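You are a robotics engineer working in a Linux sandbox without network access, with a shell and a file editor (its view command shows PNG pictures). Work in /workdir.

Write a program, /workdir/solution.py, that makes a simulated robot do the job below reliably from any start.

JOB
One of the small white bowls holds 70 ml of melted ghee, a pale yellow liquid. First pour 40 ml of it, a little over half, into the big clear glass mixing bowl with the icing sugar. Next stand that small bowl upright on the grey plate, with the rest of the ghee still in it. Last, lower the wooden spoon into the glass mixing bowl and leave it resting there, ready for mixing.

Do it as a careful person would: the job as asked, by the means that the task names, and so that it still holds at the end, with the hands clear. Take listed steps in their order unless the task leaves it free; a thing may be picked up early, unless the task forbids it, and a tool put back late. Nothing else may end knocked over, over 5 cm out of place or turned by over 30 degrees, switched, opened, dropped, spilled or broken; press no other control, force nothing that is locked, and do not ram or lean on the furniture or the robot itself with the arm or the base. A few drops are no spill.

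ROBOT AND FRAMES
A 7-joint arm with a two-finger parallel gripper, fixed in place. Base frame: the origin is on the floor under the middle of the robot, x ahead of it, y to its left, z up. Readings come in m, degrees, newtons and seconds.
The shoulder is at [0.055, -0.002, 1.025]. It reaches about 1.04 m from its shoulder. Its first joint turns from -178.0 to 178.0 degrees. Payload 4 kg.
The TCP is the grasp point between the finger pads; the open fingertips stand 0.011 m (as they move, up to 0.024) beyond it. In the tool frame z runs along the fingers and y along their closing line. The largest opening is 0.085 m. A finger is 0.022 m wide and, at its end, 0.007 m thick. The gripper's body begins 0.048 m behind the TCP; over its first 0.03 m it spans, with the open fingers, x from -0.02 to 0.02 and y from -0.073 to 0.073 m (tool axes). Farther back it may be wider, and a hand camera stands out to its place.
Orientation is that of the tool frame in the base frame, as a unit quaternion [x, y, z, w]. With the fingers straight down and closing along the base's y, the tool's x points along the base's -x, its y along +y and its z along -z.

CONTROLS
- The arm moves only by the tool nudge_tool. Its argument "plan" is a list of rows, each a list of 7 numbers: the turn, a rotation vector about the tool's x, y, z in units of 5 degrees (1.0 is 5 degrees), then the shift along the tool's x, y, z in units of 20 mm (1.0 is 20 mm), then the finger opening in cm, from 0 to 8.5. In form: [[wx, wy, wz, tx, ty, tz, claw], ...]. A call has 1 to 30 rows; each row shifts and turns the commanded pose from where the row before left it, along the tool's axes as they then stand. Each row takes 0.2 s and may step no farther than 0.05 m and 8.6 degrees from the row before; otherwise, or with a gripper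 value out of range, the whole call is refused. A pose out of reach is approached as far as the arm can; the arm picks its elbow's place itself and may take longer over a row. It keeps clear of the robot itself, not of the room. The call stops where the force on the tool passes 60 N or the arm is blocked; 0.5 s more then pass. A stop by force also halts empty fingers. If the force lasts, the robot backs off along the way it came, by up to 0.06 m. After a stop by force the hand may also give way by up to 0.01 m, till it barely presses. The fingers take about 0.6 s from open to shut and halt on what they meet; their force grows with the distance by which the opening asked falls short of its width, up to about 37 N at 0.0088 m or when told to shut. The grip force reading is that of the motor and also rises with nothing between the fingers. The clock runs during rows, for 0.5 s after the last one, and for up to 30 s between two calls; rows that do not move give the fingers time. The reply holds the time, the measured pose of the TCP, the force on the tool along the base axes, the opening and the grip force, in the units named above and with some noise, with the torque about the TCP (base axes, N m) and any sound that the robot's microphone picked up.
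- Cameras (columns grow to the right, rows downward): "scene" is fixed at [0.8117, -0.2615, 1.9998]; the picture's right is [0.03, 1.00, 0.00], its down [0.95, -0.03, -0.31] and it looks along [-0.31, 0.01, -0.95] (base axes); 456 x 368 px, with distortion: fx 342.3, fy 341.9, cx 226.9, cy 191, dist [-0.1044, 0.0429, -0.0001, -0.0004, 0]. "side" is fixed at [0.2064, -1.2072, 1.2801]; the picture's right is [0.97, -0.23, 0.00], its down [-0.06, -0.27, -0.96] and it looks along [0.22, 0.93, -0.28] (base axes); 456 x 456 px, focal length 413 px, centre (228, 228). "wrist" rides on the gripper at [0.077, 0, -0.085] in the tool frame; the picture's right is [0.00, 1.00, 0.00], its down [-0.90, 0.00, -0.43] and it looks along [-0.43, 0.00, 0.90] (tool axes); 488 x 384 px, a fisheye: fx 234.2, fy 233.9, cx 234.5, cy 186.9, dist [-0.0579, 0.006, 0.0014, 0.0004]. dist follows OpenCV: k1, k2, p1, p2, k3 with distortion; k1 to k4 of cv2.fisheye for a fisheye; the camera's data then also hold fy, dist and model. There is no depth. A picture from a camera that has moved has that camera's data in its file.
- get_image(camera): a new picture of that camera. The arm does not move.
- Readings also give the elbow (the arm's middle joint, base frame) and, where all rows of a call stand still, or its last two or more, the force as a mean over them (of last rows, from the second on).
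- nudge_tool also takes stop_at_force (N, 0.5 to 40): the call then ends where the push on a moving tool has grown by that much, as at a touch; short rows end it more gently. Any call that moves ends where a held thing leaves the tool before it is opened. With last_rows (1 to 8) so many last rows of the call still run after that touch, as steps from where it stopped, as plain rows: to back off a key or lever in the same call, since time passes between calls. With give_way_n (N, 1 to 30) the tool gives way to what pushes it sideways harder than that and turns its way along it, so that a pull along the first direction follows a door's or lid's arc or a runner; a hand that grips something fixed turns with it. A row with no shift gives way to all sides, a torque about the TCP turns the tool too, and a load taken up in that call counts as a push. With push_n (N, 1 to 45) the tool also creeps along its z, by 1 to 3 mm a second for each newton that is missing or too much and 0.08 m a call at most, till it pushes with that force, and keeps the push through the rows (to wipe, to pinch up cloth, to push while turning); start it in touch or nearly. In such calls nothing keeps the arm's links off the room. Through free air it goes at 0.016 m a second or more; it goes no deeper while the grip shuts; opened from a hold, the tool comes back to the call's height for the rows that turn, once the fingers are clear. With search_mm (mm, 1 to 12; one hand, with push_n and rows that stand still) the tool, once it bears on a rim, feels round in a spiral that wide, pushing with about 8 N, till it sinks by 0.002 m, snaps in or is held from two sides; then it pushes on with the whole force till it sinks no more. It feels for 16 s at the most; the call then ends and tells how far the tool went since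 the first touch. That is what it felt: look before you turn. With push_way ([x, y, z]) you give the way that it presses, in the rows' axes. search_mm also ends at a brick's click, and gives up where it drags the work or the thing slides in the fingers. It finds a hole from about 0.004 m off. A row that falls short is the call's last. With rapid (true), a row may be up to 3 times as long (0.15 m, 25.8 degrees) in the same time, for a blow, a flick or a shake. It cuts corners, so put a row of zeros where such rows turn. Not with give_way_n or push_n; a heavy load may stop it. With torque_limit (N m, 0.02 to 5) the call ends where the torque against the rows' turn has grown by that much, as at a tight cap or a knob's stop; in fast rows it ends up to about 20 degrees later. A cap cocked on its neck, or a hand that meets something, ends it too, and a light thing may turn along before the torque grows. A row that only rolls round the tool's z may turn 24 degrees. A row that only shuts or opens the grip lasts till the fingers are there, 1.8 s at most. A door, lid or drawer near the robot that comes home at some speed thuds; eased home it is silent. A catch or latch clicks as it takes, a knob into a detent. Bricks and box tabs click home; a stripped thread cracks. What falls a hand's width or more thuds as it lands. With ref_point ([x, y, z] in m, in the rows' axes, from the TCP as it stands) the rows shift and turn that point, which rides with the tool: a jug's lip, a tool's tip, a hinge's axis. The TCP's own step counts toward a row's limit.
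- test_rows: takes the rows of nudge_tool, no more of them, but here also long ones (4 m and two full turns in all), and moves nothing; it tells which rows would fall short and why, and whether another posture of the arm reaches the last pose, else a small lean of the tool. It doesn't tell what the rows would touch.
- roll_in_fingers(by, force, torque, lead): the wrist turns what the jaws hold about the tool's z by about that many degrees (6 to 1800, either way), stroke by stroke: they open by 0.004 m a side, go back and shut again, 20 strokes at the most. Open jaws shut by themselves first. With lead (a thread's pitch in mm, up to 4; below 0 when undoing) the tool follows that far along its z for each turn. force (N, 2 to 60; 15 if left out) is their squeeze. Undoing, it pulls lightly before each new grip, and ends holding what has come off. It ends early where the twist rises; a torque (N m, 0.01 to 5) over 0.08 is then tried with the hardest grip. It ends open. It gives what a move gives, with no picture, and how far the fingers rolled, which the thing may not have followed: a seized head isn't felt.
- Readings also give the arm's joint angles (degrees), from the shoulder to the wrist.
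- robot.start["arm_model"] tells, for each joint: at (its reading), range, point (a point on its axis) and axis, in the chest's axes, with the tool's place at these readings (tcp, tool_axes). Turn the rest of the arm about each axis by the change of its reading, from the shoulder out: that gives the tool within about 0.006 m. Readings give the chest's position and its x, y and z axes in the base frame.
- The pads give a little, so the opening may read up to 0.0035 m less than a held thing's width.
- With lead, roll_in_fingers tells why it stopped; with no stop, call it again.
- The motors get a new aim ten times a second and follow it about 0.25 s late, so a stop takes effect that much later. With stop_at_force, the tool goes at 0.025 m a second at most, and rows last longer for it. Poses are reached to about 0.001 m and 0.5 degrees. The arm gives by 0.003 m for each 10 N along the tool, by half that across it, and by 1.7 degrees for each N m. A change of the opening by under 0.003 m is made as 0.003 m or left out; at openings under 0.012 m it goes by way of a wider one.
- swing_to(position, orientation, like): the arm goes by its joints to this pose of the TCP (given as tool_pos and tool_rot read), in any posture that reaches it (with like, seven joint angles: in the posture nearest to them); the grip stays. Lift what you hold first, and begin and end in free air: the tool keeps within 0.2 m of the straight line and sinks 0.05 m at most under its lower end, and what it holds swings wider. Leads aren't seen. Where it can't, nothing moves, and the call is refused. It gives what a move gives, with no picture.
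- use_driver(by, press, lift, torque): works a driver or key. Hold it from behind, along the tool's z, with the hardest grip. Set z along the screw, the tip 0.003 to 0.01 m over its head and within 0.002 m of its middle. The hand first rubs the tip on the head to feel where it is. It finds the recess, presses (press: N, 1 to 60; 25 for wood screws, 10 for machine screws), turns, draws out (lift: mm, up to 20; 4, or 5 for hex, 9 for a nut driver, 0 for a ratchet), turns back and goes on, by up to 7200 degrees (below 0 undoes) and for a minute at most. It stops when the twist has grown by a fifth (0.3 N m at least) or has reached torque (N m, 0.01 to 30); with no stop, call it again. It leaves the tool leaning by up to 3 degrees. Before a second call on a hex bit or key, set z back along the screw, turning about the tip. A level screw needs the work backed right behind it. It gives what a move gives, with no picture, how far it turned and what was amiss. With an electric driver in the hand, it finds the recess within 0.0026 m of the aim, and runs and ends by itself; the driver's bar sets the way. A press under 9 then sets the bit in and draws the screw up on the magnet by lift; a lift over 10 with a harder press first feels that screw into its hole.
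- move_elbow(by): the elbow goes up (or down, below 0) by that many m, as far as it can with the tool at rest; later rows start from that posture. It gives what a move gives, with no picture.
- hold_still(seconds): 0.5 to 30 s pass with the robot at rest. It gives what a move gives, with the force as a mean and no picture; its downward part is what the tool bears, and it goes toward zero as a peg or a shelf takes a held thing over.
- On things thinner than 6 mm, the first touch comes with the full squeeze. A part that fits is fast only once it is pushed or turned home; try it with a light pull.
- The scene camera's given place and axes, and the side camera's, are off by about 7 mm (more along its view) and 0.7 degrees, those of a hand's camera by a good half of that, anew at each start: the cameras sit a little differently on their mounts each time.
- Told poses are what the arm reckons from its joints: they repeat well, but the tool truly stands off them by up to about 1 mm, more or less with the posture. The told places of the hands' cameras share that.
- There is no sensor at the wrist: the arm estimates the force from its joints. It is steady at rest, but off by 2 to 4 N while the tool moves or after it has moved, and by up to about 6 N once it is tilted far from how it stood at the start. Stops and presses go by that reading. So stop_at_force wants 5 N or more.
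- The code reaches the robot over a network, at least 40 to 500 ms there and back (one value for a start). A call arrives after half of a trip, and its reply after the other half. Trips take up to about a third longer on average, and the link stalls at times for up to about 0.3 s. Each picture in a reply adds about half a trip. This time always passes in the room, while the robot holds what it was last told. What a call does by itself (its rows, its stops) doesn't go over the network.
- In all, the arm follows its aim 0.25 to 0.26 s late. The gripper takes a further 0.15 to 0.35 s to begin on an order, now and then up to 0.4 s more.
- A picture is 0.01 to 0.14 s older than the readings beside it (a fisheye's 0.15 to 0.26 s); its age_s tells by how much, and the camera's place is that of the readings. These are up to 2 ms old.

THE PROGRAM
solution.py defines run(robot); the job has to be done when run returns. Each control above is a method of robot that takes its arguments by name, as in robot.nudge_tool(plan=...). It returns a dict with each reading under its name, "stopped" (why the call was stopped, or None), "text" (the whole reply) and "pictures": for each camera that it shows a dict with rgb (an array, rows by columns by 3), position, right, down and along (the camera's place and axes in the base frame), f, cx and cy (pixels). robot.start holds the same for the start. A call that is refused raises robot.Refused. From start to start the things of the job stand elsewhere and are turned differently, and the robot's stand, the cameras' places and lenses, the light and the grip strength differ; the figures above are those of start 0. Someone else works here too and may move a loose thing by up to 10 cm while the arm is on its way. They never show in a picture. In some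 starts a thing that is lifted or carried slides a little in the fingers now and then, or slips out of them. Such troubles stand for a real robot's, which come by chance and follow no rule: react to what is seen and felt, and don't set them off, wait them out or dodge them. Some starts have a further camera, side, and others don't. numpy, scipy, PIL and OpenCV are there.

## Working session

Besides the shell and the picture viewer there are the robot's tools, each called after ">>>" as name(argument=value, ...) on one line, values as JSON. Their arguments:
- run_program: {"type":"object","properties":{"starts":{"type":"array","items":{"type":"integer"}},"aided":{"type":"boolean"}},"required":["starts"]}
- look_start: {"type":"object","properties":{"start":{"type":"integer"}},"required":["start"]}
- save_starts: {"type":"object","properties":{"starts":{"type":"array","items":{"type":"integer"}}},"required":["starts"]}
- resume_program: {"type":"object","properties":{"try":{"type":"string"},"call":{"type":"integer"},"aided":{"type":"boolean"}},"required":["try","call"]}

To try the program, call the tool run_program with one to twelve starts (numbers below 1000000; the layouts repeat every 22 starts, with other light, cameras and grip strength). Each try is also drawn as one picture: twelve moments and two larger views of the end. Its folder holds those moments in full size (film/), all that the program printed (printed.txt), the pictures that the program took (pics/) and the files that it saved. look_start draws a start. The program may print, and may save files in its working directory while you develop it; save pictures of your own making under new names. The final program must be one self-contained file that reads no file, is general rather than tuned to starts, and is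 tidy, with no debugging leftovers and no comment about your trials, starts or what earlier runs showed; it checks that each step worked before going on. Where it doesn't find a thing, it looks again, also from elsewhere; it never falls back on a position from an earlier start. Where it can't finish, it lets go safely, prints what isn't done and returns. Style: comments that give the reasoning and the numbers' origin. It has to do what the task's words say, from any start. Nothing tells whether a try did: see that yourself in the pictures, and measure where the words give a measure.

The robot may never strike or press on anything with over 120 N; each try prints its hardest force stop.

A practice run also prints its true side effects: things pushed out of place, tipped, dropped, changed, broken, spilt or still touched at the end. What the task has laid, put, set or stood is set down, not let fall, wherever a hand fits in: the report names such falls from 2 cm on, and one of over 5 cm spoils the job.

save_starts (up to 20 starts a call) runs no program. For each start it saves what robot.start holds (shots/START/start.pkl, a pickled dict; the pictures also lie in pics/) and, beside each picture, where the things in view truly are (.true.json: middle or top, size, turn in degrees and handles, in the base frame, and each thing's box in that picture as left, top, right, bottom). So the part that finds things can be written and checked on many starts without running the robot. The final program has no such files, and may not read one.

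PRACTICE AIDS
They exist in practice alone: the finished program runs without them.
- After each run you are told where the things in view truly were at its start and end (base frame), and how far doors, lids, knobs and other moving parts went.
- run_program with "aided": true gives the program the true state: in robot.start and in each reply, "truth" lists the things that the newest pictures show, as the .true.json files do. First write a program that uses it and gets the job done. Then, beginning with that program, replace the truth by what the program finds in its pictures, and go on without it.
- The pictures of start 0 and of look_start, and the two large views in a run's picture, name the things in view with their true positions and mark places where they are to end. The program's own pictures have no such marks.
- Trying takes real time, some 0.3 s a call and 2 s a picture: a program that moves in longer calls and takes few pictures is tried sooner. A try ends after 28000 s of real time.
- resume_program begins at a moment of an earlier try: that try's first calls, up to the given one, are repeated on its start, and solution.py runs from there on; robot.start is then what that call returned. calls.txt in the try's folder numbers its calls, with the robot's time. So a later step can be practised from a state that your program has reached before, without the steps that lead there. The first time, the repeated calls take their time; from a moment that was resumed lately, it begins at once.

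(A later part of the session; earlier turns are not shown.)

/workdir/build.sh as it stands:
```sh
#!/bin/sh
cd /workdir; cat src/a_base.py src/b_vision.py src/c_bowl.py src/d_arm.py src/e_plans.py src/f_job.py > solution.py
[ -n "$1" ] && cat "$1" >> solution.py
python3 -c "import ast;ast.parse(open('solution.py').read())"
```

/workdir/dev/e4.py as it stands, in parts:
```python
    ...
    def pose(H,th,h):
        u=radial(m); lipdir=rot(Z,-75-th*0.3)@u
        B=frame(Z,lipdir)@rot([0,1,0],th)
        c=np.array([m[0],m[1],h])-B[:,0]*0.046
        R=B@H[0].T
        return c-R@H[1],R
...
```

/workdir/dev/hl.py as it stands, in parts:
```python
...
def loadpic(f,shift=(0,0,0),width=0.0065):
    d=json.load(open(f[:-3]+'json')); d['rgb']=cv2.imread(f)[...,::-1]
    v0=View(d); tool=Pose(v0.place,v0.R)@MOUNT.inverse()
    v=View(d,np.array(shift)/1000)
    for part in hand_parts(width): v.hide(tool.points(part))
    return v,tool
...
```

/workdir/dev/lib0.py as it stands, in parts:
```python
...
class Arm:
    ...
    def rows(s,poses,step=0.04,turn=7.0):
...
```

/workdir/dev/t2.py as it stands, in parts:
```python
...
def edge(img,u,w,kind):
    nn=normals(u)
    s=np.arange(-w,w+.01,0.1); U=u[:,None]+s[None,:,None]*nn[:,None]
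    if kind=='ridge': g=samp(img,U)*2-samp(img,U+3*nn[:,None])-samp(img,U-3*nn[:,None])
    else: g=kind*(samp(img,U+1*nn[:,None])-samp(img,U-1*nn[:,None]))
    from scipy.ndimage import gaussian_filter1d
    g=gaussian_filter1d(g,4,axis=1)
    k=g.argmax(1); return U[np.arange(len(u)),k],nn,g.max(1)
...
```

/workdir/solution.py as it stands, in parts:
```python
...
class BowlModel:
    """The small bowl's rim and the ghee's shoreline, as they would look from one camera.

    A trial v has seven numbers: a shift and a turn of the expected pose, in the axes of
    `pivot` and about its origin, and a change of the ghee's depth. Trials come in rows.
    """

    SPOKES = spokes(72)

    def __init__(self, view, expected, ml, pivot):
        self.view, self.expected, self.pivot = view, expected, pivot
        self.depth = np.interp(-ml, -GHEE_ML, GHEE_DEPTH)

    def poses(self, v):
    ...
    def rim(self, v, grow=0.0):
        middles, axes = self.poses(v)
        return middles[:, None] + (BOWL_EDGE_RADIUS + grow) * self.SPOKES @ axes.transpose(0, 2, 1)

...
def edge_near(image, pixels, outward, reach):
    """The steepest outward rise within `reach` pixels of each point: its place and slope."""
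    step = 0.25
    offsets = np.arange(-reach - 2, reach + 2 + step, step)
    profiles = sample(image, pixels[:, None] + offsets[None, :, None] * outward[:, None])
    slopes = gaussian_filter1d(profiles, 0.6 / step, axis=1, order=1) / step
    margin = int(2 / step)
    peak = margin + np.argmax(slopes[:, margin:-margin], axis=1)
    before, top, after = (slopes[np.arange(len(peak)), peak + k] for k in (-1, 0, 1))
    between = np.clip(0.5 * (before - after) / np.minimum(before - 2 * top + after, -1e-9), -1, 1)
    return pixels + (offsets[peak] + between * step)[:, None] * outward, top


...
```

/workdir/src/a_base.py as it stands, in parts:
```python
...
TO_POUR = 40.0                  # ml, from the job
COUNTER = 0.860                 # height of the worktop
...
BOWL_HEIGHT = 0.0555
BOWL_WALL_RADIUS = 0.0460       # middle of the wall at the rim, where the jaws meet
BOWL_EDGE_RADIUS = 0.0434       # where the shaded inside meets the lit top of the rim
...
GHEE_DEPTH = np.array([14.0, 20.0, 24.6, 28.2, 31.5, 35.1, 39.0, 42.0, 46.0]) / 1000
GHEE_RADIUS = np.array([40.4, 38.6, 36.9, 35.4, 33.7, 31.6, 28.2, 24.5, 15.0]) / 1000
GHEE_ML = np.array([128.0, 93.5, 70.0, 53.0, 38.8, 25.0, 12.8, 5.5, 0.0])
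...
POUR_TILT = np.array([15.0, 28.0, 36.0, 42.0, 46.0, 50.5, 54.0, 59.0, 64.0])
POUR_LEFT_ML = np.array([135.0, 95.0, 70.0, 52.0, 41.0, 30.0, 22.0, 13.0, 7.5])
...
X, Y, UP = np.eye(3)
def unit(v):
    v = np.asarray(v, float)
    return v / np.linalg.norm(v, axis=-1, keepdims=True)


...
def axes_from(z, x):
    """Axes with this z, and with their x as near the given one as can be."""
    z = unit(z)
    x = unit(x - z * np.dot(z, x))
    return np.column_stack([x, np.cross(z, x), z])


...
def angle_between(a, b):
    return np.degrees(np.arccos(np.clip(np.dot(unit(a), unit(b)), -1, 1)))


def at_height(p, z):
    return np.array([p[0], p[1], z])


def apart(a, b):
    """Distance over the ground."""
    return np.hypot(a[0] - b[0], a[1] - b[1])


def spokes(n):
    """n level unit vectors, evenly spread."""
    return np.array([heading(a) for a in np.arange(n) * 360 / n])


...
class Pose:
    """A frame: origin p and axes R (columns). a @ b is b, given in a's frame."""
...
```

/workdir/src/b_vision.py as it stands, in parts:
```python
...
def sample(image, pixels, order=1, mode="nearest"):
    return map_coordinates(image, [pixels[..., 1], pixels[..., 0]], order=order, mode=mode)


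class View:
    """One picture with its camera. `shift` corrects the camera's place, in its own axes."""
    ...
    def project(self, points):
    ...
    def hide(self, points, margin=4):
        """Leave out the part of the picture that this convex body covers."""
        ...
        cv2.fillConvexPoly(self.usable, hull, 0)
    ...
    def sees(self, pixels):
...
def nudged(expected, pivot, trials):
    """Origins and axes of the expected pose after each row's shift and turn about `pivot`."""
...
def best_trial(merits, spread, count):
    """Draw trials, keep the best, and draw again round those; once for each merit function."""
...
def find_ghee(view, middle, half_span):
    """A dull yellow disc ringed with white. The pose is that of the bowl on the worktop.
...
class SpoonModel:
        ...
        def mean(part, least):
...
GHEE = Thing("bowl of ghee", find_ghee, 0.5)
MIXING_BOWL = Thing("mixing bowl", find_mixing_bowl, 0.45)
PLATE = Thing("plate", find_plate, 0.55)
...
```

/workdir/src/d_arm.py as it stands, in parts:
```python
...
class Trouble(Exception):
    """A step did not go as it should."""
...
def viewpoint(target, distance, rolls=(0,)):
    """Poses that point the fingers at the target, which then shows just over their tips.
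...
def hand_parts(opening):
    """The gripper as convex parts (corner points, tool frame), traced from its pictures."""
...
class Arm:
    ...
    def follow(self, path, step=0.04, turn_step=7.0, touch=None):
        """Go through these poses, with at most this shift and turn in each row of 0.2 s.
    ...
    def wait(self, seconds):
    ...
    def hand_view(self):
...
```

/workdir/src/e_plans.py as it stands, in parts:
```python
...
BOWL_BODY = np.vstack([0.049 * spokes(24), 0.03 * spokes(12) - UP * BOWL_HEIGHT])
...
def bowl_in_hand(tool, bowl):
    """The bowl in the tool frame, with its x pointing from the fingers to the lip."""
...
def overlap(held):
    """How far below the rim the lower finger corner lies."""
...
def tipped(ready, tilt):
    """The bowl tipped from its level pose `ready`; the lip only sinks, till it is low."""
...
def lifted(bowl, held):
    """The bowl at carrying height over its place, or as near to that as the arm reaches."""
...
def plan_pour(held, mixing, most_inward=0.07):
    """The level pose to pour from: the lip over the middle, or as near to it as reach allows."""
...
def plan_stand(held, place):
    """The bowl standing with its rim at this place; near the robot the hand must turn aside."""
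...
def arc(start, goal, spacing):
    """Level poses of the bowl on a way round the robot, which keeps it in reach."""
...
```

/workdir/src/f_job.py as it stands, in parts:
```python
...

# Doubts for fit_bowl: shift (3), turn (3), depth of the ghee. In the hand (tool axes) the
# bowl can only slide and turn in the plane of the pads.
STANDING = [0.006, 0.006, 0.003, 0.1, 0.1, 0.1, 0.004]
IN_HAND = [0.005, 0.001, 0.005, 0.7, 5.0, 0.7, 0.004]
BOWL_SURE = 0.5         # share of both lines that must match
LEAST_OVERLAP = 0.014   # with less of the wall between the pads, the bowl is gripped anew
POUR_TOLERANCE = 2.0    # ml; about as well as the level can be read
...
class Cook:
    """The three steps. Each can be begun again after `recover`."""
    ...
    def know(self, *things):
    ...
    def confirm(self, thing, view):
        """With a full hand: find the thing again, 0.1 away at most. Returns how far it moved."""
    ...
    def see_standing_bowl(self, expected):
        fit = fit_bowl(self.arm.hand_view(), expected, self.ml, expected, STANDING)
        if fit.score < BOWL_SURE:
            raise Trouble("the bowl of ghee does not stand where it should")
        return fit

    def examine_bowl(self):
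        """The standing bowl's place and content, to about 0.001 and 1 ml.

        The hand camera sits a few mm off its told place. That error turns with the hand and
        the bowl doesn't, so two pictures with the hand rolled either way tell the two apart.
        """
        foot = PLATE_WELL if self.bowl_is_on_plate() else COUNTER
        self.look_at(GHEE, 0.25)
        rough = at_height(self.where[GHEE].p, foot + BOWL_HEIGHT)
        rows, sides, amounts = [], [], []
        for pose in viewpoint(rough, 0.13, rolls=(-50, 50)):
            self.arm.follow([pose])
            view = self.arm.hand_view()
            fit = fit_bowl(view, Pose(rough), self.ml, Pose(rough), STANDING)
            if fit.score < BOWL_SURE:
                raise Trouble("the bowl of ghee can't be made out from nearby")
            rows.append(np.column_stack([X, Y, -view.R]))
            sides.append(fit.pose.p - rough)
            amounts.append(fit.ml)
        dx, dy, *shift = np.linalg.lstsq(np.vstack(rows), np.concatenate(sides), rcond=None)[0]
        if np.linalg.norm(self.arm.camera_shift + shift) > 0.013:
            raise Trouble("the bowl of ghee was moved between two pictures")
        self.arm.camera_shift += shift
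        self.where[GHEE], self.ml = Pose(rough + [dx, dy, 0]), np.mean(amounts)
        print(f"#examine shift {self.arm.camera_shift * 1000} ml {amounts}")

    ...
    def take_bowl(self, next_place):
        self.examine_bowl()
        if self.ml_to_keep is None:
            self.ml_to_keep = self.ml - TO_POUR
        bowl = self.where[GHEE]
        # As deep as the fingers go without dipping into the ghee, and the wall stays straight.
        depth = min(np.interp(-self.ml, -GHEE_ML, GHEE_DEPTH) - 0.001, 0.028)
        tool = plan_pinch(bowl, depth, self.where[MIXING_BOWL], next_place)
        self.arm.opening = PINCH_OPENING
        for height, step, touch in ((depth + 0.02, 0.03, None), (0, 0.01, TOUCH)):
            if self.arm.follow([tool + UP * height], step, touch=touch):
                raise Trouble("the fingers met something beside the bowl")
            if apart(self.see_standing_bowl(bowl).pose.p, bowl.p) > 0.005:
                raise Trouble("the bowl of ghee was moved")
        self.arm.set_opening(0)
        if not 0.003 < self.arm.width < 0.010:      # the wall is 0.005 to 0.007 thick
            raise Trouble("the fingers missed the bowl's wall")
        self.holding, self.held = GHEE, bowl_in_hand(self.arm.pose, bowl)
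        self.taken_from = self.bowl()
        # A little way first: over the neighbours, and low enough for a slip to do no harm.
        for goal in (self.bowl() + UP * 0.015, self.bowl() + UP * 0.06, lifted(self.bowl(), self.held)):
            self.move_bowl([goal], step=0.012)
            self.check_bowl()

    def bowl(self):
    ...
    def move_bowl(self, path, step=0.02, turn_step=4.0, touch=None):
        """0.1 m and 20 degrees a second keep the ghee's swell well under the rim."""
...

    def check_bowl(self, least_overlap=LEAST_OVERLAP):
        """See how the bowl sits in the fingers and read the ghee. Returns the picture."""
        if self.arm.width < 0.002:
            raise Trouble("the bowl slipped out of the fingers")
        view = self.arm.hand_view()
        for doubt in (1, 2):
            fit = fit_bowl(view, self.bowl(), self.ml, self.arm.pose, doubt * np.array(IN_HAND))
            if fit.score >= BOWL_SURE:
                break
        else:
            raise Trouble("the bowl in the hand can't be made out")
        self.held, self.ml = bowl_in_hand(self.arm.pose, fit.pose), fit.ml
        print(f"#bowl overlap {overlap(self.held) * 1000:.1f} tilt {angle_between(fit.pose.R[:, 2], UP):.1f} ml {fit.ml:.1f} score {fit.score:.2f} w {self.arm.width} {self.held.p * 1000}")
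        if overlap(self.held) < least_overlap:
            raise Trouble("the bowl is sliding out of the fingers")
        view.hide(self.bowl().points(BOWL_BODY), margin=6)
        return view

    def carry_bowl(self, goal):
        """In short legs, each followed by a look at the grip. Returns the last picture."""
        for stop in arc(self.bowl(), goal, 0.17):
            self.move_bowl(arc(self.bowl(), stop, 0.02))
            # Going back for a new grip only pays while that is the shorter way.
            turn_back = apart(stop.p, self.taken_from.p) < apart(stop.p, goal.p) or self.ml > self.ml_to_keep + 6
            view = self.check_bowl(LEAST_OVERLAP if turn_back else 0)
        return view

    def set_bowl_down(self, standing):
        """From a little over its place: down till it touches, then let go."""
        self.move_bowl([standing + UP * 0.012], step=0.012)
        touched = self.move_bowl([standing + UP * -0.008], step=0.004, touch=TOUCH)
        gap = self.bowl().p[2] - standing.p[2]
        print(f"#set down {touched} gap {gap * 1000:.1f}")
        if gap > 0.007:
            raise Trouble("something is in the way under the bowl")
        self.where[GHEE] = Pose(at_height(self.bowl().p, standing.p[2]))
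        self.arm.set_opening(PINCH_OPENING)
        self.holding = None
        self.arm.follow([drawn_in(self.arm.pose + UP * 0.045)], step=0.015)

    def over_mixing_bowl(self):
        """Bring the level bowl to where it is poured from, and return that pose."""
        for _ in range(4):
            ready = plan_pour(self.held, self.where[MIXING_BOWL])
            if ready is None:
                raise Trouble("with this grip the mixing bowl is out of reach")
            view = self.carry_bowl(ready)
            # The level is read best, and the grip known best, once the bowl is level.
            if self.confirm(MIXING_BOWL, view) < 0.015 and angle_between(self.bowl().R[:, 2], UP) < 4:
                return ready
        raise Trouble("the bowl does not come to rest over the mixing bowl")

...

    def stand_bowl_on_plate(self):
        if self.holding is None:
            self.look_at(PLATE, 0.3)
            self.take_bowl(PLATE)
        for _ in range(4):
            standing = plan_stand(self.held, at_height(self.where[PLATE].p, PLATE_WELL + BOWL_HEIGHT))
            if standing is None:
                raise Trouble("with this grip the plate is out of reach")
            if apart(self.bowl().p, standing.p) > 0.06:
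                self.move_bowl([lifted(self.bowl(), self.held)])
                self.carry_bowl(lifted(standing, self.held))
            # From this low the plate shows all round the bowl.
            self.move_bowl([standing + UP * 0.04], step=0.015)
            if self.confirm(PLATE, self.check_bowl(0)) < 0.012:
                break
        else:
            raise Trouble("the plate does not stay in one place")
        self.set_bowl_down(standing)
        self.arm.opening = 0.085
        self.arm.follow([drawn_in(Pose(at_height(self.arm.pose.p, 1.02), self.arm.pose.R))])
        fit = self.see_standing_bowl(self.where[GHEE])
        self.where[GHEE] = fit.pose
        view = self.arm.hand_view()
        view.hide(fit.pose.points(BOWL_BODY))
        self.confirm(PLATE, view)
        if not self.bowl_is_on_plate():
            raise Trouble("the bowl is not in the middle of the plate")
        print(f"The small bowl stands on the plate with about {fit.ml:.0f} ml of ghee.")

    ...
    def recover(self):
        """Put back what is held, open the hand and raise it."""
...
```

View /workdir/view/a.png

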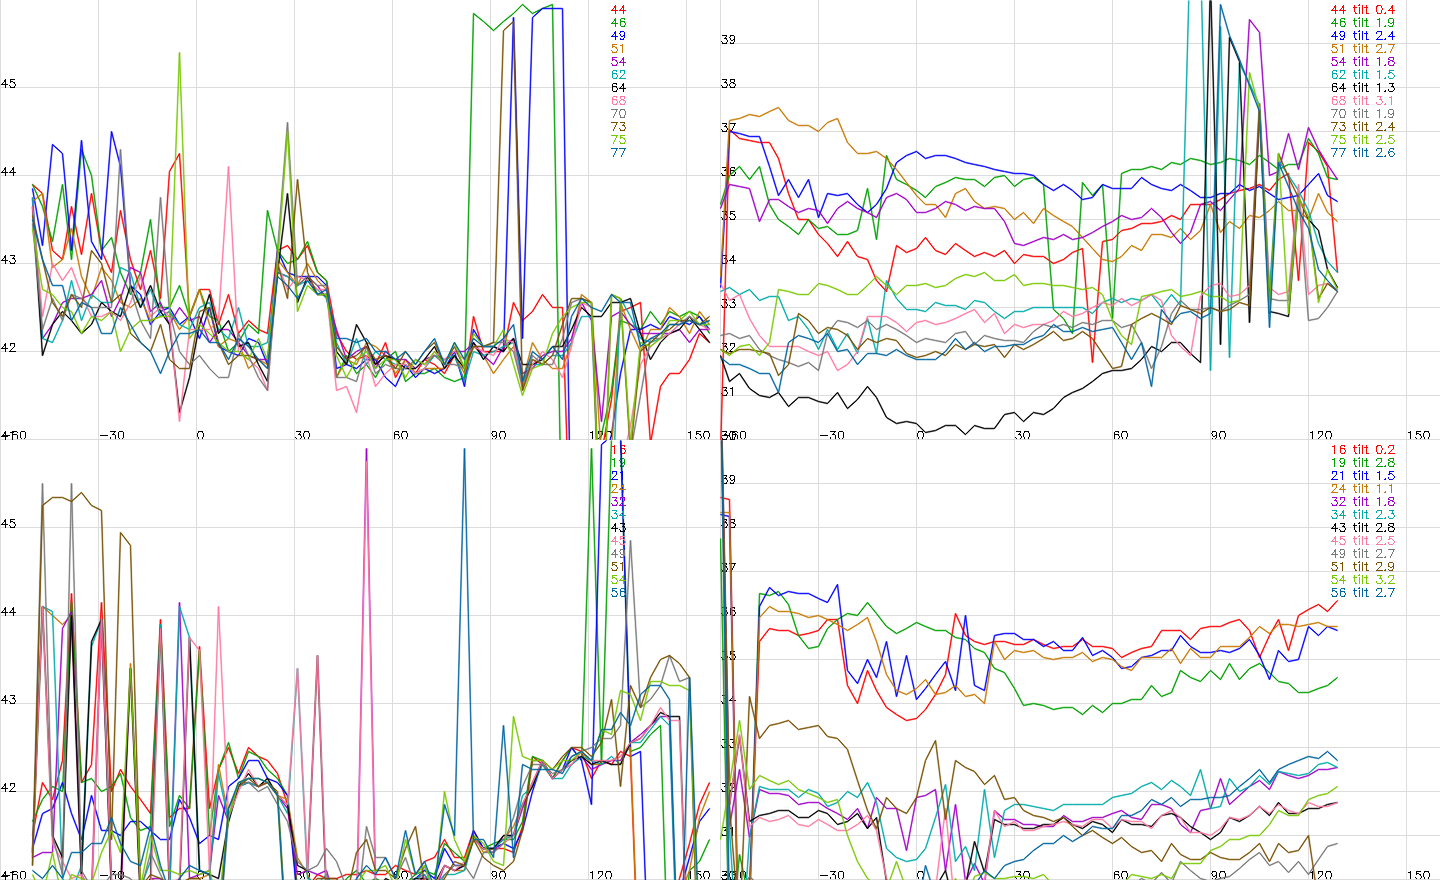

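```bash
cd /workdir && cp src/c_bowl.py dev/c_bowl_v1.py && cat > src/c_bowl.py <<'E'
BowlFit = namedtuple("BowlFit", "pose depth score")


class BowlModel:
    """The small bowl's rim and the ghee's shoreline, as they would look from one camera.

    A trial v has seven numbers: a shift and a turn of the expected pose, in the axes of
    `pivot` and about its origin, and a change of the ghee's depth. Trials come in rows.
    """

    SPOKES = spokes(90)

    def __init__(self, view, expected, depth, pivot):
        self.view, self.expected, self.depth, self.pivot = view, expected, depth, pivot

    def poses(self, v):
        return nudged(self.expected, self.pivot, v)

    def rim(self, v, grow=0.0):
        middles, axes = self.poses(v)
        return middles[:, None] + ((BOWL_EDGE_RADIUS + grow) * self.SPOKES - UP * BOWL_EDGE_DEPTH) @ axes.transpose(0, 2, 1)

    def shore(self, v, grow=0.0):
        # The surface stays level: its middle hangs under the point where the normals of
        # the wall meet the bowl's axis.
        middles, axes = self.poses(v)
        depth = self.depth + v[:, 6:]
        radius, above, below = (np.interp(depth + d, GHEE_DEPTH, GHEE_RADIUS) for d in (0, -0.002, 0.002))
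        hang = radius * (above - below) / 0.004
        centres = middles - axes[:, :, 2] * (depth - hang) - UP * hang
        return centres[:, None] + (radius + grow)[:, None] * self.SPOKES

    def in_the_open(self, v):
        """Which points of the shoreline show well clear of the near rim."""
        middles, axes = self.poses(v)
        sight, normal = self.shore(v) - self.view.place, axes[:, None, :, 2]
        share = ((middles - self.view.place)[:, None] * normal).sum(axis=2) / (sight * normal).sum(axis=2)
        crossing = self.view.place + sight * share[..., None]
        return np.linalg.norm(crossing - middles[:, None], axis=2) < BOWL_EDGE_RADIUS - 0.003


def edge_near(image, pixels, outward, reach, blur):
    """The steepest outward rise within `reach` pixels of each point: its place and slope."""
    step, margin = 0.25, 16
    offsets = np.arange(-reach / step - margin, reach / step + margin + 1) * step
    profiles = sample(image, pixels[:, None] + offsets[None, :, None] * outward[:, None])
    slopes = gaussian_filter1d(profiles, blur / step, axis=1, order=1) / step
    peak = margin + np.argmax(slopes[:, margin:-margin], axis=1)
    before, top, after = (slopes[np.arange(len(peak)), peak + k] for k in (-1, 0, 1))
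    between = np.clip(0.5 * (before - after) / np.minimum(before - 2 * top + after, -1e-9), -1, 1)
    return pixels + (offsets[peak] + between * step)[:, None] * outward, top


BOWL_EDGE_DEPTH = 0.0
RIM_BLUR = 0.0008
def fit_bowl(view, expected, depth, pivot, spread):
    """The small bowl's pose and the ghee's depth from a close picture; `spread` is each number's doubt.

    The rim alone fixes where the bowl is, for the ghee may sway. The shoreline then tells the depth.
    """
    model, spread = BowlModel(view, expected, depth, pivot), np.array(spread, float)
    red, _, blue = np.moveaxis(view.rgb + 10, -1, 0)
    # Per line: its points, where it shows, what rises outward across it and by how much.
    # The red channel is blind to the ghee's glow on the wall, the blue one keenest to it.
    lines = [(model.rim, lambda v: True, np.log(red), 0.08),
             (model.shore, model.in_the_open, np.log(blue * blue / red), 0.3)]

    def shares_matched(v, width):
        shares = []
        for points, shows, image, rise in lines:
            inner, outer = (view.project(points(v, grow)) for grow in (-width, width))
            counted = shows(v) & view.sees(inner) & view.sees(outer)
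            match = np.clip((sample(image, outer) - sample(image, inner)) / rise, 0, 1)
            shares.append((match * counted).sum(axis=1) / np.maximum(counted.sum(axis=1), 25))
        return np.array(shares)

    def settled(v, points, shows, image, free, reach, blur):
        """The trial with its `free` numbers changed, so that the line lies on its edge."""
        pixels = view.project(points(v[None])[0])
        along = np.roll(pixels, -1, axis=0) - np.roll(pixels, 1, axis=0)
        outward = unit(along[:, ::-1] * [1, -1])
        outward *= np.sign(np.sum(outward * (pixels - pixels.mean(axis=0))))
        found, slope = edge_near(image, pixels, outward, reach, blur)
        keep = shows & view.sees(pixels) & (slope > 2)

        def trial(u):
            return np.where(free, u * spread, v)

        def misfit(u):
            off = ((view.project(points(trial(u)[None])[0]) - found) * outward).sum(axis=1)
            return np.concatenate([off[keep], 0.7 * u])

        return trial(least_squares(misfit, v / spread, loss="cauchy", f_scale=0.6).x)

    # Coarsely first, with an ever finer comb; then each line to a fraction of a pixel.
    v = best_trial([lambda trials, width=width: shares_matched(trials, width).sum(axis=0)
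                    for width in (0.003, 0.0025, 0.002, 0.0015, 0.0015)], spread, 600)
    is_depth = np.arange(7) == 6
    blur = RIM_BLUR * view.focal[0] / np.linalg.norm(expected.p - view.place)
    for reach in (3, 2, 2):
        v = settled(v, model.rim, True, red, ~is_depth, reach, blur)
    for reach in (4, 2.5, 2):
        v = settled(v, model.shore, model.in_the_open(v[None])[0], blue, is_depth, reach, 0.6)
    middles, axes = model.poses(v[None])
    return BowlFit(Pose(middles[0], axes[0]), depth + v[6], shares_matched(v[None], 0.0015).min())


E
cat > dev/th4.py <<'E'
exec(open('/workdir/dev/hl.py').read())
exec(' '.join(sys.argv[1:]))
def ml(d): return np.interp(d,GHEE_DEPTH,GHEE_ML)
def dep(m): return np.interp(-m,-GHEE_ML,GHEE_DEPTH)
ST=[0.006, 0.006, 0.003, 0.1, 0.1, 0.1, 0.004]
def clamp(h):
    z=h.R[:,2].copy(); z[1]=0; z=unit(z)*np.cos(np.radians(13))+Y*np.sin(np.radians(13))
    return Pose([h.p[0],0.0432,h.p[2]],axes_from(z,Y))
for k,(run,shift,pair,ref,ns) in enumerate((('runs/010_start3/pics/',(2.34,-2.41,-1.2),(33,35,38),40,(44,46,49,51,54,62,64,68,70,73,75,77)),('runs/010_start23/pics/',(0.85,3.0,5.9),(5,8,10),13,(16,19,21,24,32,34,43,45,49,51,54,56)))):
    for n in (*pair,ref):
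        v,tool=loadpic(run+'%03d_wrist.png'%n,shift,0.024 if n>=pair[2] else 0.085)
        g=find_ghee(v,tool.p,0.15)[0]; g=Pose(at_height(g.p,COUNTER+BOWL_HEIGHT))
        fit=fit_bowl(v,g,dep(70),g,ST); print(n,fit.pose.p*1000,'%.1f'%ml(fit.depth))
    held=clamp(bowl_in_hand(tool,Pose(at_height(fit.pose.p,0.9155)))); print(held.p*1000)
    for n in ns:
        v,tool=loadpic(run+'%03d_wrist.png'%n,shift)
        m=70 if n<(60 if k==0 else 30) else 36
        r=fit_bowl(v,tool@held,dep(m),tool,[0.005, 0.0002, 0.005, 0.2, 5.0, 0.2, 0.004])
        h=bowl_in_hand(tool,r.pose); print(n,h.p*1000,np.degrees(Rotation.from_matrix(h.R@held.R.T).as_rotvec()),'ov %.1f depth %.1f ml %.1f sc %.2f tilt %.1f'%(overlap(h)*1000,r.depth*1000,ml(r.depth),r.score,angle_between(r.pose.R[:,2],UP)))
E
python3 dev/th4.py
```

```text
33 [777.5 301.8 914.4] 69.7
35 [777.  302.8 914.5] 71.9
38 [778.  302.6 912.7] 68.7
40 [778.4 302.5 912.3] 69.2
[ 0.1 43.2 15.3]
44 [-1.2 43.3 15.7] [0. 1. 0.] ov 20.7 depth 26.1 ml 62.7 sc 0.99 tilt 1.4
46 [-1.3 43.2 15.6] [-0.   1.2 -0. ] ov 20.7 depth 25.0 ml 68.0 sc 0.88 tilt 1.0
49 [-1.4 43.2 15.7] [0.  1.4 0. ] ov 20.6 depth 24.8 ml 69.1 sc 0.87 tilt 3.2
51 [-1.3 43.2 15.8] [0.  1.8 0. ] ov 20.5 depth 25.6 ml 65.4 sc 1.00 tilt 3.8
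54 [-1.4 43.3 16.1] [0.  1.7 0. ] ov 20.2 depth 25.5 ml 65.9 sc 1.00 tilt 0.8
62 [-1.4 43.4 16.5] [0.  1.4 0. ] ov 19.9 depth 31.6 ml 38.5 sc 0.99 tilt 0.5
64 [-1.4 43.3 16.4] [0.  1.5 0. ] ov 19.9 depth 33.8 ml 30.0 sc 1.00 tilt 1.3
68 [-1.5 43.3 16. ] [0.  1.7 0. ] ov 20.3 depth 32.4 ml 35.3 sc 1.00 tilt 2.0
70 [-1.5 43.2 16.1] [0.  1.8 0. ] ov 20.1 depth 32.5 ml 34.8 sc 1.00 tilt 1.7
73 [-1.4 43.3 16.2] [0.  1.7 0. ] ov 20.1 depth 32.9 ml 33.4 sc 1.00 tilt 2.4
75 [-1.3 43.3 16. ] [0. 1. 0.] ov 20.4 depth 31.9 ml 37.4 sc 0.93 tilt 2.3
77 [-1.2 43.3 16.1] [0.  1.1 0. ] ov 20.3 depth 33.2 ml 32.3 sc 1.00 tilt 2.9
5 [ 796.4 -244.1  914.3] 68.7
8 [ 797.  -243.1  914.2] 70.7
10 [ 797.8 -245.   911.2] 67.2
13 [ 797.6 -243.7  912.4] 68.8
[ 0.  43.2 15.8]
16 [-2.3 43.3 17. ] [-0.   0.7 -0. ] ov 19.8 depth 24.5 ml 70.5 sc 0.86 tilt 0.7
19 [-2.4 43.3 17.2] [-0.   0.8 -0. ] ov 19.6 depth 25.3 ml 66.6 sc 1.00 tilt 3.3
21 [-2.4 43.3 17.1] [-0.   0.6 -0. ] ov 19.8 depth 24.6 ml 69.8 sc 0.94 tilt 1.8
24 [-2.4 43.2 17.9] [-0.   0.7 -0. ] ov 19.0 depth 24.8 ml 69.1 sc 1.00 tilt 1.4
32 [-2.4 43.2 17.9] [-0.   0.7 -0. ] ov 19.0 depth 32.7 ml 34.1 sc 0.96 tilt 1.7
34 [-2.4 43.2 17.9] [-0.   0.7 -0. ] ov 19.0 depth 32.6 ml 34.6 sc 0.99 tilt 2.0
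43 [-2.4 43.2 17.8] [-0.   0.7 -0. ] ov 19.1 depth 34.2 ml 28.4 sc 0.96 tilt 2.5
45 [-2.3 43.2 17.8] [-0.   0.6 -0. ] ov 19.1 depth 34.2 ml 28.6 sc 0.94 tilt 2.4
49 [-2.  43.1 18.2] [-0. -0. -0.] ov 19.1 depth 35.8 ml 22.7 sc 1.00 tilt 2.8
51 [-1.9 43.2 18.1] [-0.  -0.4 -0. ] ov 19.3 depth 34.5 ml 27.3 sc 0.91 tilt 3.1
54 [-1.9 43.2 18.2] [-0.  -0.6 -0. ] ov 19.1 depth 34.4 ml 27.8 sc 0.92 tilt 3.5
56 [-1.9 43.2 18.1] [-0.  -0.4 -0. ] ov 19.3 depth 33.9 ml 29.7 sc 0.90 tilt 2.9
```

```bash
cd /workdir && cat > dev/th5.py <<'E'
exec(open('/workdir/dev/hl.py').read())
exec(' '.join(sys.argv[1:]))
def ml(d): return np.interp(d,GHEE_DEPTH,GHEE_ML)
def dep(m): return np.interp(-m,-GHEE_ML,GHEE_DEPTH)
ST=[0.006, 0.006, 0.003, 0.1, 0.1, 0.1, 0.004]
def clamp(h):
    z=h.R[:,2].copy(); z[1]=0; z=unit(z)*np.cos(np.radians(13))+Y*np.sin(np.radians(13))
    return Pose([h.p[0],0.0432,h.p[2]],axes_from(z,Y))
def load(f,shift,w):
    d=pickle.load(open(f,'rb')); v=View(d['pictures']['wrist'],shift); tool=Pose(d['p'],d['R'])
    for part in hand_parts(w): v.hide(tool.points(part))
    return v,tool,[x for x in d['truth'] if 'small bowl'==x['name']][0]
W={'0':70.3,'1':52.7,'2':52.7,'3':25.3,'4':24.2}
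for run in sorted(glob.glob('runs/007_start11')+glob.glob('runs/008_*')):
    sh=[]
    for f in sorted(glob.glob(run+'/[cwv]*.pkl')):
        v,tool,t=load(f,np.zeros(3),0.085); b=Pose(np.array(t['centre'])+UP*0.02775)
        n=f.split('/')[-1]; m=W[n[1]] if n[0]=='w' else 70
        r=fit_bowl(v,b,dep(m),b,[.006,.006,.006,.1,.1,.1,.004]); s=v.R.T@(b.p-r.pose.p)
        print(f[5:],'dist %.0f'%(1000*np.linalg.norm(v.place-b.p)),s*1000,'ml %.1f (%.1f) %.2f'%(ml(r.depth),m,r.score)); sh.append(s)
    shift=np.median(sh,axis=0)
    for f in sorted(glob.glob(run+'/[hpl]*.pkl')):
        v,tool,t=load(f,shift,0.0065); n=f.split('/')[-1]
        m=W[n[4]] if n[:4]=='post' else W[str(int(n[3])-1)] if n[:3]=='pre' else 70
        h=clamp(bowl_in_hand(tool,Pose(np.array(t['centre'])+UP*0.02775))); h.p[2]=0.017
        r=fit_bowl(v,tool@h,dep(m),tool,[0.005, 0.0003, 0.007, 0.4, 6.0, 0.3, 0.004])
        c=r.pose.p-r.pose.R[:,2]*0.02775
        print('   ',n,'centre err',tool.R.T@(c-t['centre'])*1000,'tilt %.1f (%d) ml %.1f (%.1f) sc %.2f ov %.1f'%(angle_between(r.pose.R[:,2],UP),t['tilt'],ml(r.depth),m,r.score,overlap(bowl_in_hand(tool,r.pose))*1000))
E
python3 dev/th5.py; cat runs/007_start11/printed.txt | grep -v '^go' | cut -c1-200 | head -40
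```

```text
007_start11/c0_0.pkl dist 220 [ 4.8  1.1 -1.2] ml 69.9 (70.0) 0.97
007_start11/c0_1.pkl dist 160 [ 3.9  1.1 -1.2] ml 70.3 (70.0) 0.95
007_start11/v0.pkl dist 300 [ 4.8  1.4 -2. ] ml 70.0 (70.0) 0.98
007_start11/w0_0.pkl dist 221 [ 4.4  1.8 -0.7] ml 71.7 (70.3) 0.98
007_start11/w0_1.pkl dist 160 [ 4.3  0.6 -1.9] ml 70.3 (70.3) 0.99
007_start11/w1_0.pkl dist 224 [ 4.9  0.9 -0.9] ml 52.7 (52.7) 0.97
007_start11/w1_1.pkl dist 163 [ 4.6  0.2 -1.4] ml 51.5 (52.7) 0.98
007_start11/w2_0.pkl dist 227 [ 3.8  1.2 -2.2] ml 24.3 (52.7) 0.96
007_start11/w2_1.pkl dist 166 [ 3.8  0.9 -1.8] ml 23.9 (52.7) 0.97
007_start11/w3_0.pkl dist 223 [ 4.7  1.5 -0.9] ml 24.3 (25.3) 0.95
007_start11/w3_1.pkl dist 161 [ 4.6  1.3 -1.1] ml 23.8 (25.3) 0.98
007_start11/w4_0.pkl dist 229 [ 4.8  1.  -1.3] ml 33.7 (24.2) 0.08
007_start11/w4_1.pkl dist 165 [ 4.   1.1 -1.6] ml 2.2 (24.2) 0.16
    h0.pkl centre err [-0.6 -0.3  2.4] tilt 2.8 (1) ml 66.2 (70.0) sc 0.86 ov 18.5
    post1.pkl centre err [-1.1  0.6  4.3] tilt 3.5 (6) ml 47.9 (52.7) sc 0.95 ov 10.7
    post2.pkl centre err [-2.4  2.5 10. ] tilt 8.4 (11) ml 20.5 (52.7) sc 0.83 ov -1.0
    post3.pkl centre err [ 0.4 -0.7  2.1] tilt 1.4 (4) ml 21.6 (25.3) sc 0.93 ov 12.7
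    post4.pkl centre err [ 1.3 -1.5  1.2] tilt 11.9 (12) ml 82.7 (24.2) sc 0.10 ov 11.3
    pre1.pkl centre err [ 0.8 -1.2  1.1] tilt 1.9 (3) ml 69.3 (70.3) sc 0.99 ov 15.8
    pre2.pkl centre err [  2.1  -1.7 -14.8] tilt 7.4 (12) ml 40.3 (52.7) sc 0.73 ov 26.8
    pre3.pkl centre err [ 1.5 -2.8 -0.5] tilt 2.4 (2) ml 24.6 (52.7) sc 1.00 ov 19.5
    pre4.pkl centre err [ 0.8 -0.6  1.2] tilt 2.6 (3) ml 21.3 (25.3) sc 1.00 ov 18.1
008_start1/v0.pkl dist 400 [ 1.5 -2.5 -5.1] ml 70.7 (70.0) 0.93
008_start1/v1.pkl dist 170 [ 0.9 -2.3 -3.1] ml 69.4 (70.0) 0.97
    held.pkl centre err [ 1.2 -0.5  0.6] tilt 1.6 (1) ml 63.4 (70.0) sc 0.97 ov 23.6
    low0.pkl centre err [1.5 0.2 0.9] tilt 1.0 (1) ml 68.2 (70.0) sc 0.95 ov 22.6
    low1.pkl centre err [0.1 0.4 2.5] tilt 1.4 (1) ml 68.9 (70.0) sc 0.98 ov 19.9
    low2.pkl centre err [ 1.1 -0.2  1.6] tilt 4.6 (4) ml 66.0 (70.0) sc 0.91 ov 20.1
008_start11/v0.pkl dist 400 [ 5.1  0.8 -2.2] ml 71.4 (70.0) 0.95
008_start11/v1.pkl dist 170 [ 4.2  1.1 -2.3] ml 69.2 (70.0) 0.96
    held.pkl centre err [-0.3  0.1  3.1] tilt 0.9 (3) ml 52.7 (70.0) sc 1.00 ov 18.5
    low0.pkl centre err [-0.3 -0.   2.9] tilt 4.0 (6) ml 65.0 (70.0) sc 0.94 ov 16.5
    low1.pkl centre err [ 1.4 -1.9  0.6] tilt 3.0 (3) ml 65.7 (70.0) sc 0.92 ov 17.8
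    low2.pkl centre err [-0.3  0.6  3.6] tilt 8.5 (10) ml 56.1 (70.0) sc 1.00 ov 14.5
008_start16/v0.pkl dist 401 [-0.4  4.4 -0.6] ml 72.3 (70.0) 0.97
008_start16/v1.pkl dist 170 [-0.4  2.  -2.9] ml 70.3 (70.0) 0.98
    held.pkl centre err [-2.6  0.5  1.7] tilt 1.1 (0) ml 68.0 (70.0) sc 0.93 ov 18.8
    low0.pkl centre err [-2.  -0.4  2.1] tilt 0.6 (1) ml 66.3 (70.0) sc 0.95 ov 11.1
    low1.pkl centre err [-1.3 -1.9 -0.3] tilt 4.7 (4) ml 67.9 (70.0) sc 0.88 ov 18.5
    low2.pkl centre err [-0.5 -1.2  0.9] tilt 15.2 (14) ml 68.0 (70.0) sc 1.00 ov 13.6
008_start2/v0.pkl dist 399 [-1.  -4.9  4.3] ml 69.6 (70.0) 0.96
008_start2/v1.pkl dist 171 [-2.2 -4.   2.7] ml 69.8 (70.0) 0.97
    held.pkl centre err [ 1.4 -1.1  2.3] tilt 8.0 (11) ml 42.0 (70.0) sc 1.00 ov 8.3
    low0.pkl centre err [  6.4  17.9 -22.1] tilt 2.6 (24) ml 29.3 (70.0) sc 0.34 ov 16.4
    low1.pkl centre err [ 0.9 -2.4  3.1] tilt 3.3 (5) ml 61.1 (70.0) sc 1.00 ov 17.5
    low2.pkl centre err [ 0.2 -2.   1.7] tilt 3.0 (6) ml 63.7 (70.0) sc 1.00 ov 13.3
008_start21/v0.pkl dist 400 [-0.7  5.   0.2] ml 70.4 (70.0) 0.90
008_start21/v1.pkl dist 170 [-2.5  4.1  1.7] ml 70.2 (70.0) 0.96
    held.pkl centre err [-2.1  0.1  3. ] tilt 2.2 (1) ml 63.2 (70.0) sc 0.99 ov 18.9
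    low0.pkl centre err [-3.   0.5  2.9] tilt 2.9 (1) ml 66.7 (70.0) sc 0.92 ov 18.4
    low1.pkl centre err [-2.8  0.3  3.3] tilt 1.5 (1) ml 65.8 (70.0) sc 0.99 ov 17.0
    low2.pkl centre err [-3.   0.2  4. ] tilt 4.7 (4) ml 64.7 (70.0) sc 0.99 ov 17.9
008_start9/v0.pkl dist 399 [ 0.1 -0.4 -3.3] ml 70.3 (70.0) 0.97
008_start9/v1.pkl dist 170 [-1.3 -1.9 -4.4] ml 69.6 (70.0) 0.97
    held.pkl centre err [ 0.3 -0.1  1.6] tilt 0.2 (1) ml 66.2 (70.0) sc 0.89 ov 20.5
    low0.pkl centre err [ 0.4 -0.8  0.8] tilt 7.1 (8) ml 61.0 (70.0) sc 1.00 ov 18.3
    low1.pkl centre err [ 0.9 -1.1  1. ] tilt 1.2 (0) ml 66.6 (70.0) sc 0.90 ov 20.9
    low2.pkl centre err [-0.8  0.2  1.2] tilt 5.6 (6) ml 66.0 (70.0) sc 1.00 ov 18.6
swing [-10.  24.  -0.  86.  -0.  25.   0.] 0.0 [-10.5  24.1  -1.3  85.8   1.   24.9  -0.8] [-0.2 -0.5  0.3] 6.5 None
{'name': 'kitchen scale', 'centre': [0.92, 0.2, 0.869], 'size': [0.17, 0.22, 0.018], 'yaw': -90.0, 'tilt': 0, 'foot_top_z': [0.86, 0.878]}
c0 {'name': 'small bowl', 'centre': [0.832, -0.128, 0.888], 'size': [0.095, 0.093, 0.056], 'yaw': -177.0, 'tilt': 0, 'foot_top_z': [0.86, 0.916]}
grip 0.006 26.0
grip 0.032 0.0
w0 {'name': 'small bowl', 'centre': [0.908, 0.192, 0.906], 'size': [0.095, 0.093, 0.056], 'yaw': -152.0, 'tilt': 0, 'foot_top_z': [0.878, 0.934]}
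grip 0.006 26.0
42 {'name': 'small bowl', 'centre': [0.627, -0.39, 1.015], 'size': [0.095, 0.093, 0.056], 'yaw': 140.0, 'tilt': 42, 'foot_top_z': [0.959, 1.072]}
STOP stopped in row 4: the force on the tool changed by as much as was asked; the commanded pose now lies on the row's line, as far along as the tool got
grip 0.032 0.0
w1 {'name': 'small bowl', 'centre': [0.916, 0.191, 0.906], 'size': [0.095, 0.093, 0.056], 'yaw': -147.0, 'tilt': 0, 'foot_top_z': [0.878, 0.934]}
grip 0.0064 26.9
48 {'name': 'small bowl', 'centre': [0.635, -0.392, 1.019], 'size': [0.095, 0.093, 0.056], 'yaw': 137.0, 'tilt': 53, 'foot_top_z': [0.957, 1.081]}
STOP stopped in row 4: the force on the tool changed by as much as was asked; the commanded pose now lies on the row's line, as far along as the tool got
grip 0.032 0.1
w2 {'name': 'small bowl', 'centre': [0.922, 0.197, 0.906], 'size': [0.095, 0.093, 0.056], 'yaw': -136.0, 'tilt': 0, 'foot_top_z': [0.878, 0.934]}
grip 0.0064 26.6
54 {'name': 'small bowl', 'centre': [0.625, -0.393, 1.029], 'size': [0.095, 0.093, 0.056], 'yaw': 149.0, 'tilt': 53, 'foot_top_z': [0.963, 1.094]}
STOP stopped in row 3: the force on the tool changed by as much as was asked; the commanded pose now lies on the row's line, as far along as the tool got
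grip 0.032 0.1
w3 {'name': 'small bowl', 'centre': [0.912, 0.189, 0.906], 'size': [0.095, 0.093, 0.056], 'yaw': -124.0, 'tilt': 0, 'foot_top_z': [0.878, 0.934]}
grip 0.006 25.7
95 {'name': 'small bowl', 'centre': [0.611, -0.42, 1.058], 'size': [0.095, 0.093, 0.056], 'yaw': 121.0, 'tilt': 94, 'foot_top_z': [0.994, 1.123]}
STOP stopped in row 4: the force on the tool changed by as much as was asked; the commanded pose now lies on the row's line, as far along as the tool got
grip 0.032 0.1
w4 {'name': 'small bowl', 'centre': [0.925, 0.198, 0.906], 'size': [0.095, 0.093, 0.056], 'yaw': -113.0, 'tilt': 0, 'foot_top_z': [0.878, 0.934]}
```

```bash
cd /workdir && python3 - <<'E'
import re
p='src/c_bowl.py'; s=open(p).read()
s=s.replace("BOWL_EDGE_DEPTH = 0.0\nRIM_BLUR = 0.0008\n","")
s=s.replace("((BOWL_EDGE_RADIUS + grow) * self.SPOKES - UP * BOWL_EDGE_DEPTH) @","(BOWL_EDGE_RADIUS + grow) * self.SPOKES @")
s=s.replace('''        def trial(u):
            return np.where(free, u * spread, v)

''','''        def trial(u):
            changed = v.copy()
            changed[free] = u * spread[free]
            return changed

''')
s=s.replace("least_squares(misfit, v / spread, loss","least_squares(misfit, v[free] / spread[free], loss")
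s=s.replace('''    blur = RIM_BLUR * view.focal[0] / np.linalg.norm(expected.p - view.place)
''','''    # The rim is rounded, so its edge is as soft as if blurred by 0.0008.
    blur = 0.0008 * view.focal[0] / np.linalg.norm(expected.p - view.place)
''')
s=s.replace("red, ~is_depth, reach","red, ~is_depth & (spread > 0), reach")
s=s.replace('''BowlFit = namedtuple("BowlFit", "pose depth score")
''','''BowlFit = namedtuple("BowlFit", "pose depth score")


def ml_at(depth):
    return np.interp(depth, GHEE_DEPTH, GHEE_ML)


def depth_of(ml):
    return np.interp(-ml, -GHEE_ML, GHEE_DEPTH)


def tilt_to_keep(ml):
    return np.interp(-ml, -POUR_LEFT_ML, POUR_TILT)
''')
open(p,'w').write(s)

p='src/a_base.py'; s=open(p).read()
s=s.replace("BOWL_WALL_RADIUS = 0.0460 ","BOWL_WALL_RADIUS = 0.0443 ")
open(p,'w').write(s)

p='src/f_job.py'; s=open(p).read()
s=s.replace('''# Doubts for fit_bowl: shift (3), turn (3), depth of the ghee. In the hand (tool axes) the
# bowl can only slide and turn in the plane of the pads.
STANDING = [0.006, 0.006, 0.003, 0.1, 0.1, 0.1, 0.004]
IN_HAND = [0.005, 0.001, 0.005, 0.7, 5.0, 0.7, 0.004]
''','''# Doubts for fit_bowl: shift (3), turn (3), depth of the ghee. In the hand (tool axes) the
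# bowl can only slide and turn in the plane of the pads, till it hangs by its rim and droops.
STANDING = [0.006, 0.006, 0.003, 0, 0, 0, 0.004]
PINCHED = [0.004, 0, 0.005, 0, 5.0, 0, 0.004]
DROOPING = [0.008, 0.001, 0.010, 4.0, 9.0, 1.0, 0.004]
''')
s=s.replace("fit_bowl(self.arm.hand_view(), expected, self.ml, expected, STANDING)","fit_bowl(self.arm.hand_view(), expected, depth_of(self.ml), expected, STANDING)")
s=s.replace("fit_bowl(view, Pose(rough), self.ml, Pose(rough), STANDING)","fit_bowl(view, Pose(rough), depth_of(self.ml), Pose(rough), STANDING)")
s=s.replace("amounts.append(fit.ml)","amounts.append(ml_at(fit.depth))")
s=s.replace("depth = min(np.interp(-self.ml, -GHEE_ML, GHEE_DEPTH) - 0.001, 0.028)","depth = min(depth_of(self.ml) - 0.001, 0.028)")
s=s.replace("self.holding, self.held = GHEE, bowl_in_hand(self.arm.pose, bowl)","self.holding, self.held = GHEE, bowl_in_hand(tool, bowl)")
a=s.index("    def check_bowl("); b=s.index("    def set_bowl_down")
s=s[:a]+'''    def check_bowl(self, least_overlap=LEAST_OVERLAP):
        """See how the bowl sits in the fingers. Returns the picture and the ghee's depth."""
        if self.arm.width < 0.002:
            raise Trouble("the bowl slipped out of the fingers")
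        view = self.arm.hand_view()
        fit = fit_bowl(view, self.bowl(), depth_of(self.ml), self.arm.pose, PINCHED)
        if fit.score < 0.8 or overlap(bowl_in_hand(self.arm.pose, fit.pose)) < 0.01:
            loose = fit_bowl(view, self.bowl(), depth_of(self.ml), self.arm.pose, DROOPING)
            print(f"#loose {fit.score:.2f} {loose.score:.2f}")
            fit = loose if loose.score > fit.score + 0.05 else fit
        if fit.score < BOWL_SURE:
            raise Trouble("the bowl in the hand can't be made out")
        self.held = bowl_in_hand(self.arm.pose, fit.pose)
        print(f"#bowl overlap {overlap(self.held) * 1000:.1f} tilt {angle_between(fit.pose.R[:, 2], UP):.1f} ml {ml_at(fit.depth):.1f} score {fit.score:.2f} w {self.arm.width} {np.round(self.held.p * 1000, 1)}")
        if overlap(self.held) < least_overlap:
            raise Trouble("the bowl is sliding out of the fingers")
        view.hide(self.bowl().points(BOWL_BODY), margin=6)
        return view, fit.depth

    def carry_bowl(self, goal):
        """In short legs, with a look at the grip between them."""
        *stops, end = arc(self.bowl(), goal, 0.17)
        for stop in stops:
            self.move_bowl(arc(self.bowl(), stop, 0.02))
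            # Going back for a new grip only pays while there is more to pour, or the way is shorter.
            turn_back = self.excess() > POUR_TOLERANCE or apart(stop.p, self.taken_from.p) < apart(stop.p, goal.p)
            self.check_bowl(LEAST_OVERLAP if turn_back else 0)
        self.move_bowl(arc(self.bowl(), end, 0.02))

'''+s[b:]
a=s.index("    def over_mixing_bowl("); b=s.index("    def stand_bowl_on_plate")
s=s[:a]+'''    def excess(self):
        return self.ml - self.ml_to_keep

    def settle_over_mixing_bowl(self):
        """Hold the bowl level where it is poured from. Returns that pose and the ghee's depth."""
        for _ in range(5):
            ready = plan_pour(self.held, self.where[MIXING_BOWL])
            if ready is None:
                raise Trouble("with this grip the mixing bowl is out of reach")
            self.carry_bowl(ready)
            self.arm.wait(1.5)      # the ghee sways for about a second
            view, depth = self.check_bowl(0)
            if self.confirm(MIXING_BOWL, view) < 0.015 and angle_between(self.bowl().R[:, 2], UP) < 2.5:
                return ready, depth
        raise Trouble("the bowl does not come to rest over the mixing bowl")

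    def tip_bowl(self, ready, tilt):
        """Briskly to just short of the brink, slowly on to the tilt, and back once it has run."""
        brink = min(tilt_to_keep(self.ml), tilt) - 6
        self.move_bowl([tipped(ready, t) for t in np.linspace(0, brink, 12)[1:]])
        self.move_bowl([tipped(ready, t) for t in np.linspace(brink, tilt, 14)[1:]])
        self.arm.wait(2.0)
        self.move_bowl([tipped(ready, t) for t in np.linspace(tilt, 0, 16)[1:]])

    def pour_ghee(self):
        self.know(MIXING_BOWL, GHEE, PLATE)
        self.take_bowl(MIXING_BOWL)
        if self.excess() > POUR_TOLERANCE:
            ready, depth = self.settle_over_mixing_bowl()
            # In the hand only half of the shoreline shows, so only changes of its depth are used.
            misread = depth - depth_of(self.ml)
        more_tilt = 0.0     # than the table says, as learnt from the last pour with this grip
        while self.excess() > POUR_TOLERANCE:
            if overlap(self.held) < LEAST_OVERLAP:
                raise Trouble("the bowl is sliding out of the fingers")
            if more_tilt > 10:
                raise Trouble("the ghee does not run as it should")
            # Too much can't be taken back, so a long pour stops a sixth short.
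            aim = self.ml_to_keep + (self.excess() / 6 if self.excess() > 12 else 0)
            tilt = tilt_to_keep(aim) + more_tilt
            self.tip_bowl(ready, tilt)
            self.ml = aim
            ready, depth = self.settle_over_mixing_bowl()
            self.ml = ml_at(depth - misread)
            print(f"#tilt {tilt:.1f} aim {aim:.1f} after {self.ml:.1f} abs {ml_at(depth):.1f} keep {self.ml_to_keep:.1f}")
            more_tilt = tilt - tilt_to_keep(self.ml)
        print(f"Poured about {TO_POUR - self.excess():.0f} ml of ghee; {self.ml:.0f} ml are left.")

'''+s[b:]
s=s.replace("self.confirm(PLATE, self.check_bowl(0)) < 0.012","self.confirm(PLATE, self.check_bowl(0)[0]) < 0.012")
s=s.replace('''                self.carry_bowl(lifted(standing, self.held))
''','''                self.carry_bowl(lifted(standing, self.held))
                self.check_bowl(0)
''')
s=s.replace("{fit.ml:.0f} ml of ghee","{ml_at(fit.depth):.0f} ml of ghee")
open(p,'w').write(s)
E
cat > dev/x_weigh.py <<'E'


def run(robot):
    cook = Cook(robot)
    T = robot.start["truth"]
    sc = [t for t in T if t["name"] == "kitchen scale"]
    print(sc)
    for _ in range(8):
        try:
            cook.pour_ghee()
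            break
        except Trouble as t:
            print("trouble", t)
            cook.recover()
    c = np.array(sc[0]["centre"])
    spot = at_height(c - 0.03 * outward(c), 0.878 + BOWL_HEIGHT)
    standing = plan_stand(cook.held, spot)
    cook.move_bowl([lifted(cook.bowl(), cook.held)])
    cook.carry_bowl(lifted(standing, cook.held))
    cook.check_bowl(0)
    cook.move_bowl([standing + UP * 0.04], step=0.015)
    cook.set_bowl_down(standing)
    cook.arm.opening = 0.085
    cook.arm.rise()
    for d in (0.13, 0.2):
        cook.arm.follow(viewpoint(standing.p, d))
        fit = cook.see_standing_bowl(Pose(standing.p))
        print("standing", ml_at(fit.depth))
E
./build.sh dev/x_weigh.py; python3 - <<'E'
import json,glob
for s in range(22):
    t=json.load(open(glob.glob(f'/workdir/shots/{s}/pics/*scene*.true.json')[0]))
    t=t if isinstance(t,list) else t.get('things',t)
    print(s,[(x['centre'],x['yaw']) for x in t if x['name']=='kitchen scale'])
E
```

```text
0 []
1 []
2 []
3 []
4 []
5 []
6 []
7 []
8 []
9 []
10 []
11 []
12 []
13 []
14 []
15 []
16 []
17 []
18 []
19 []
20 []
21 []
```

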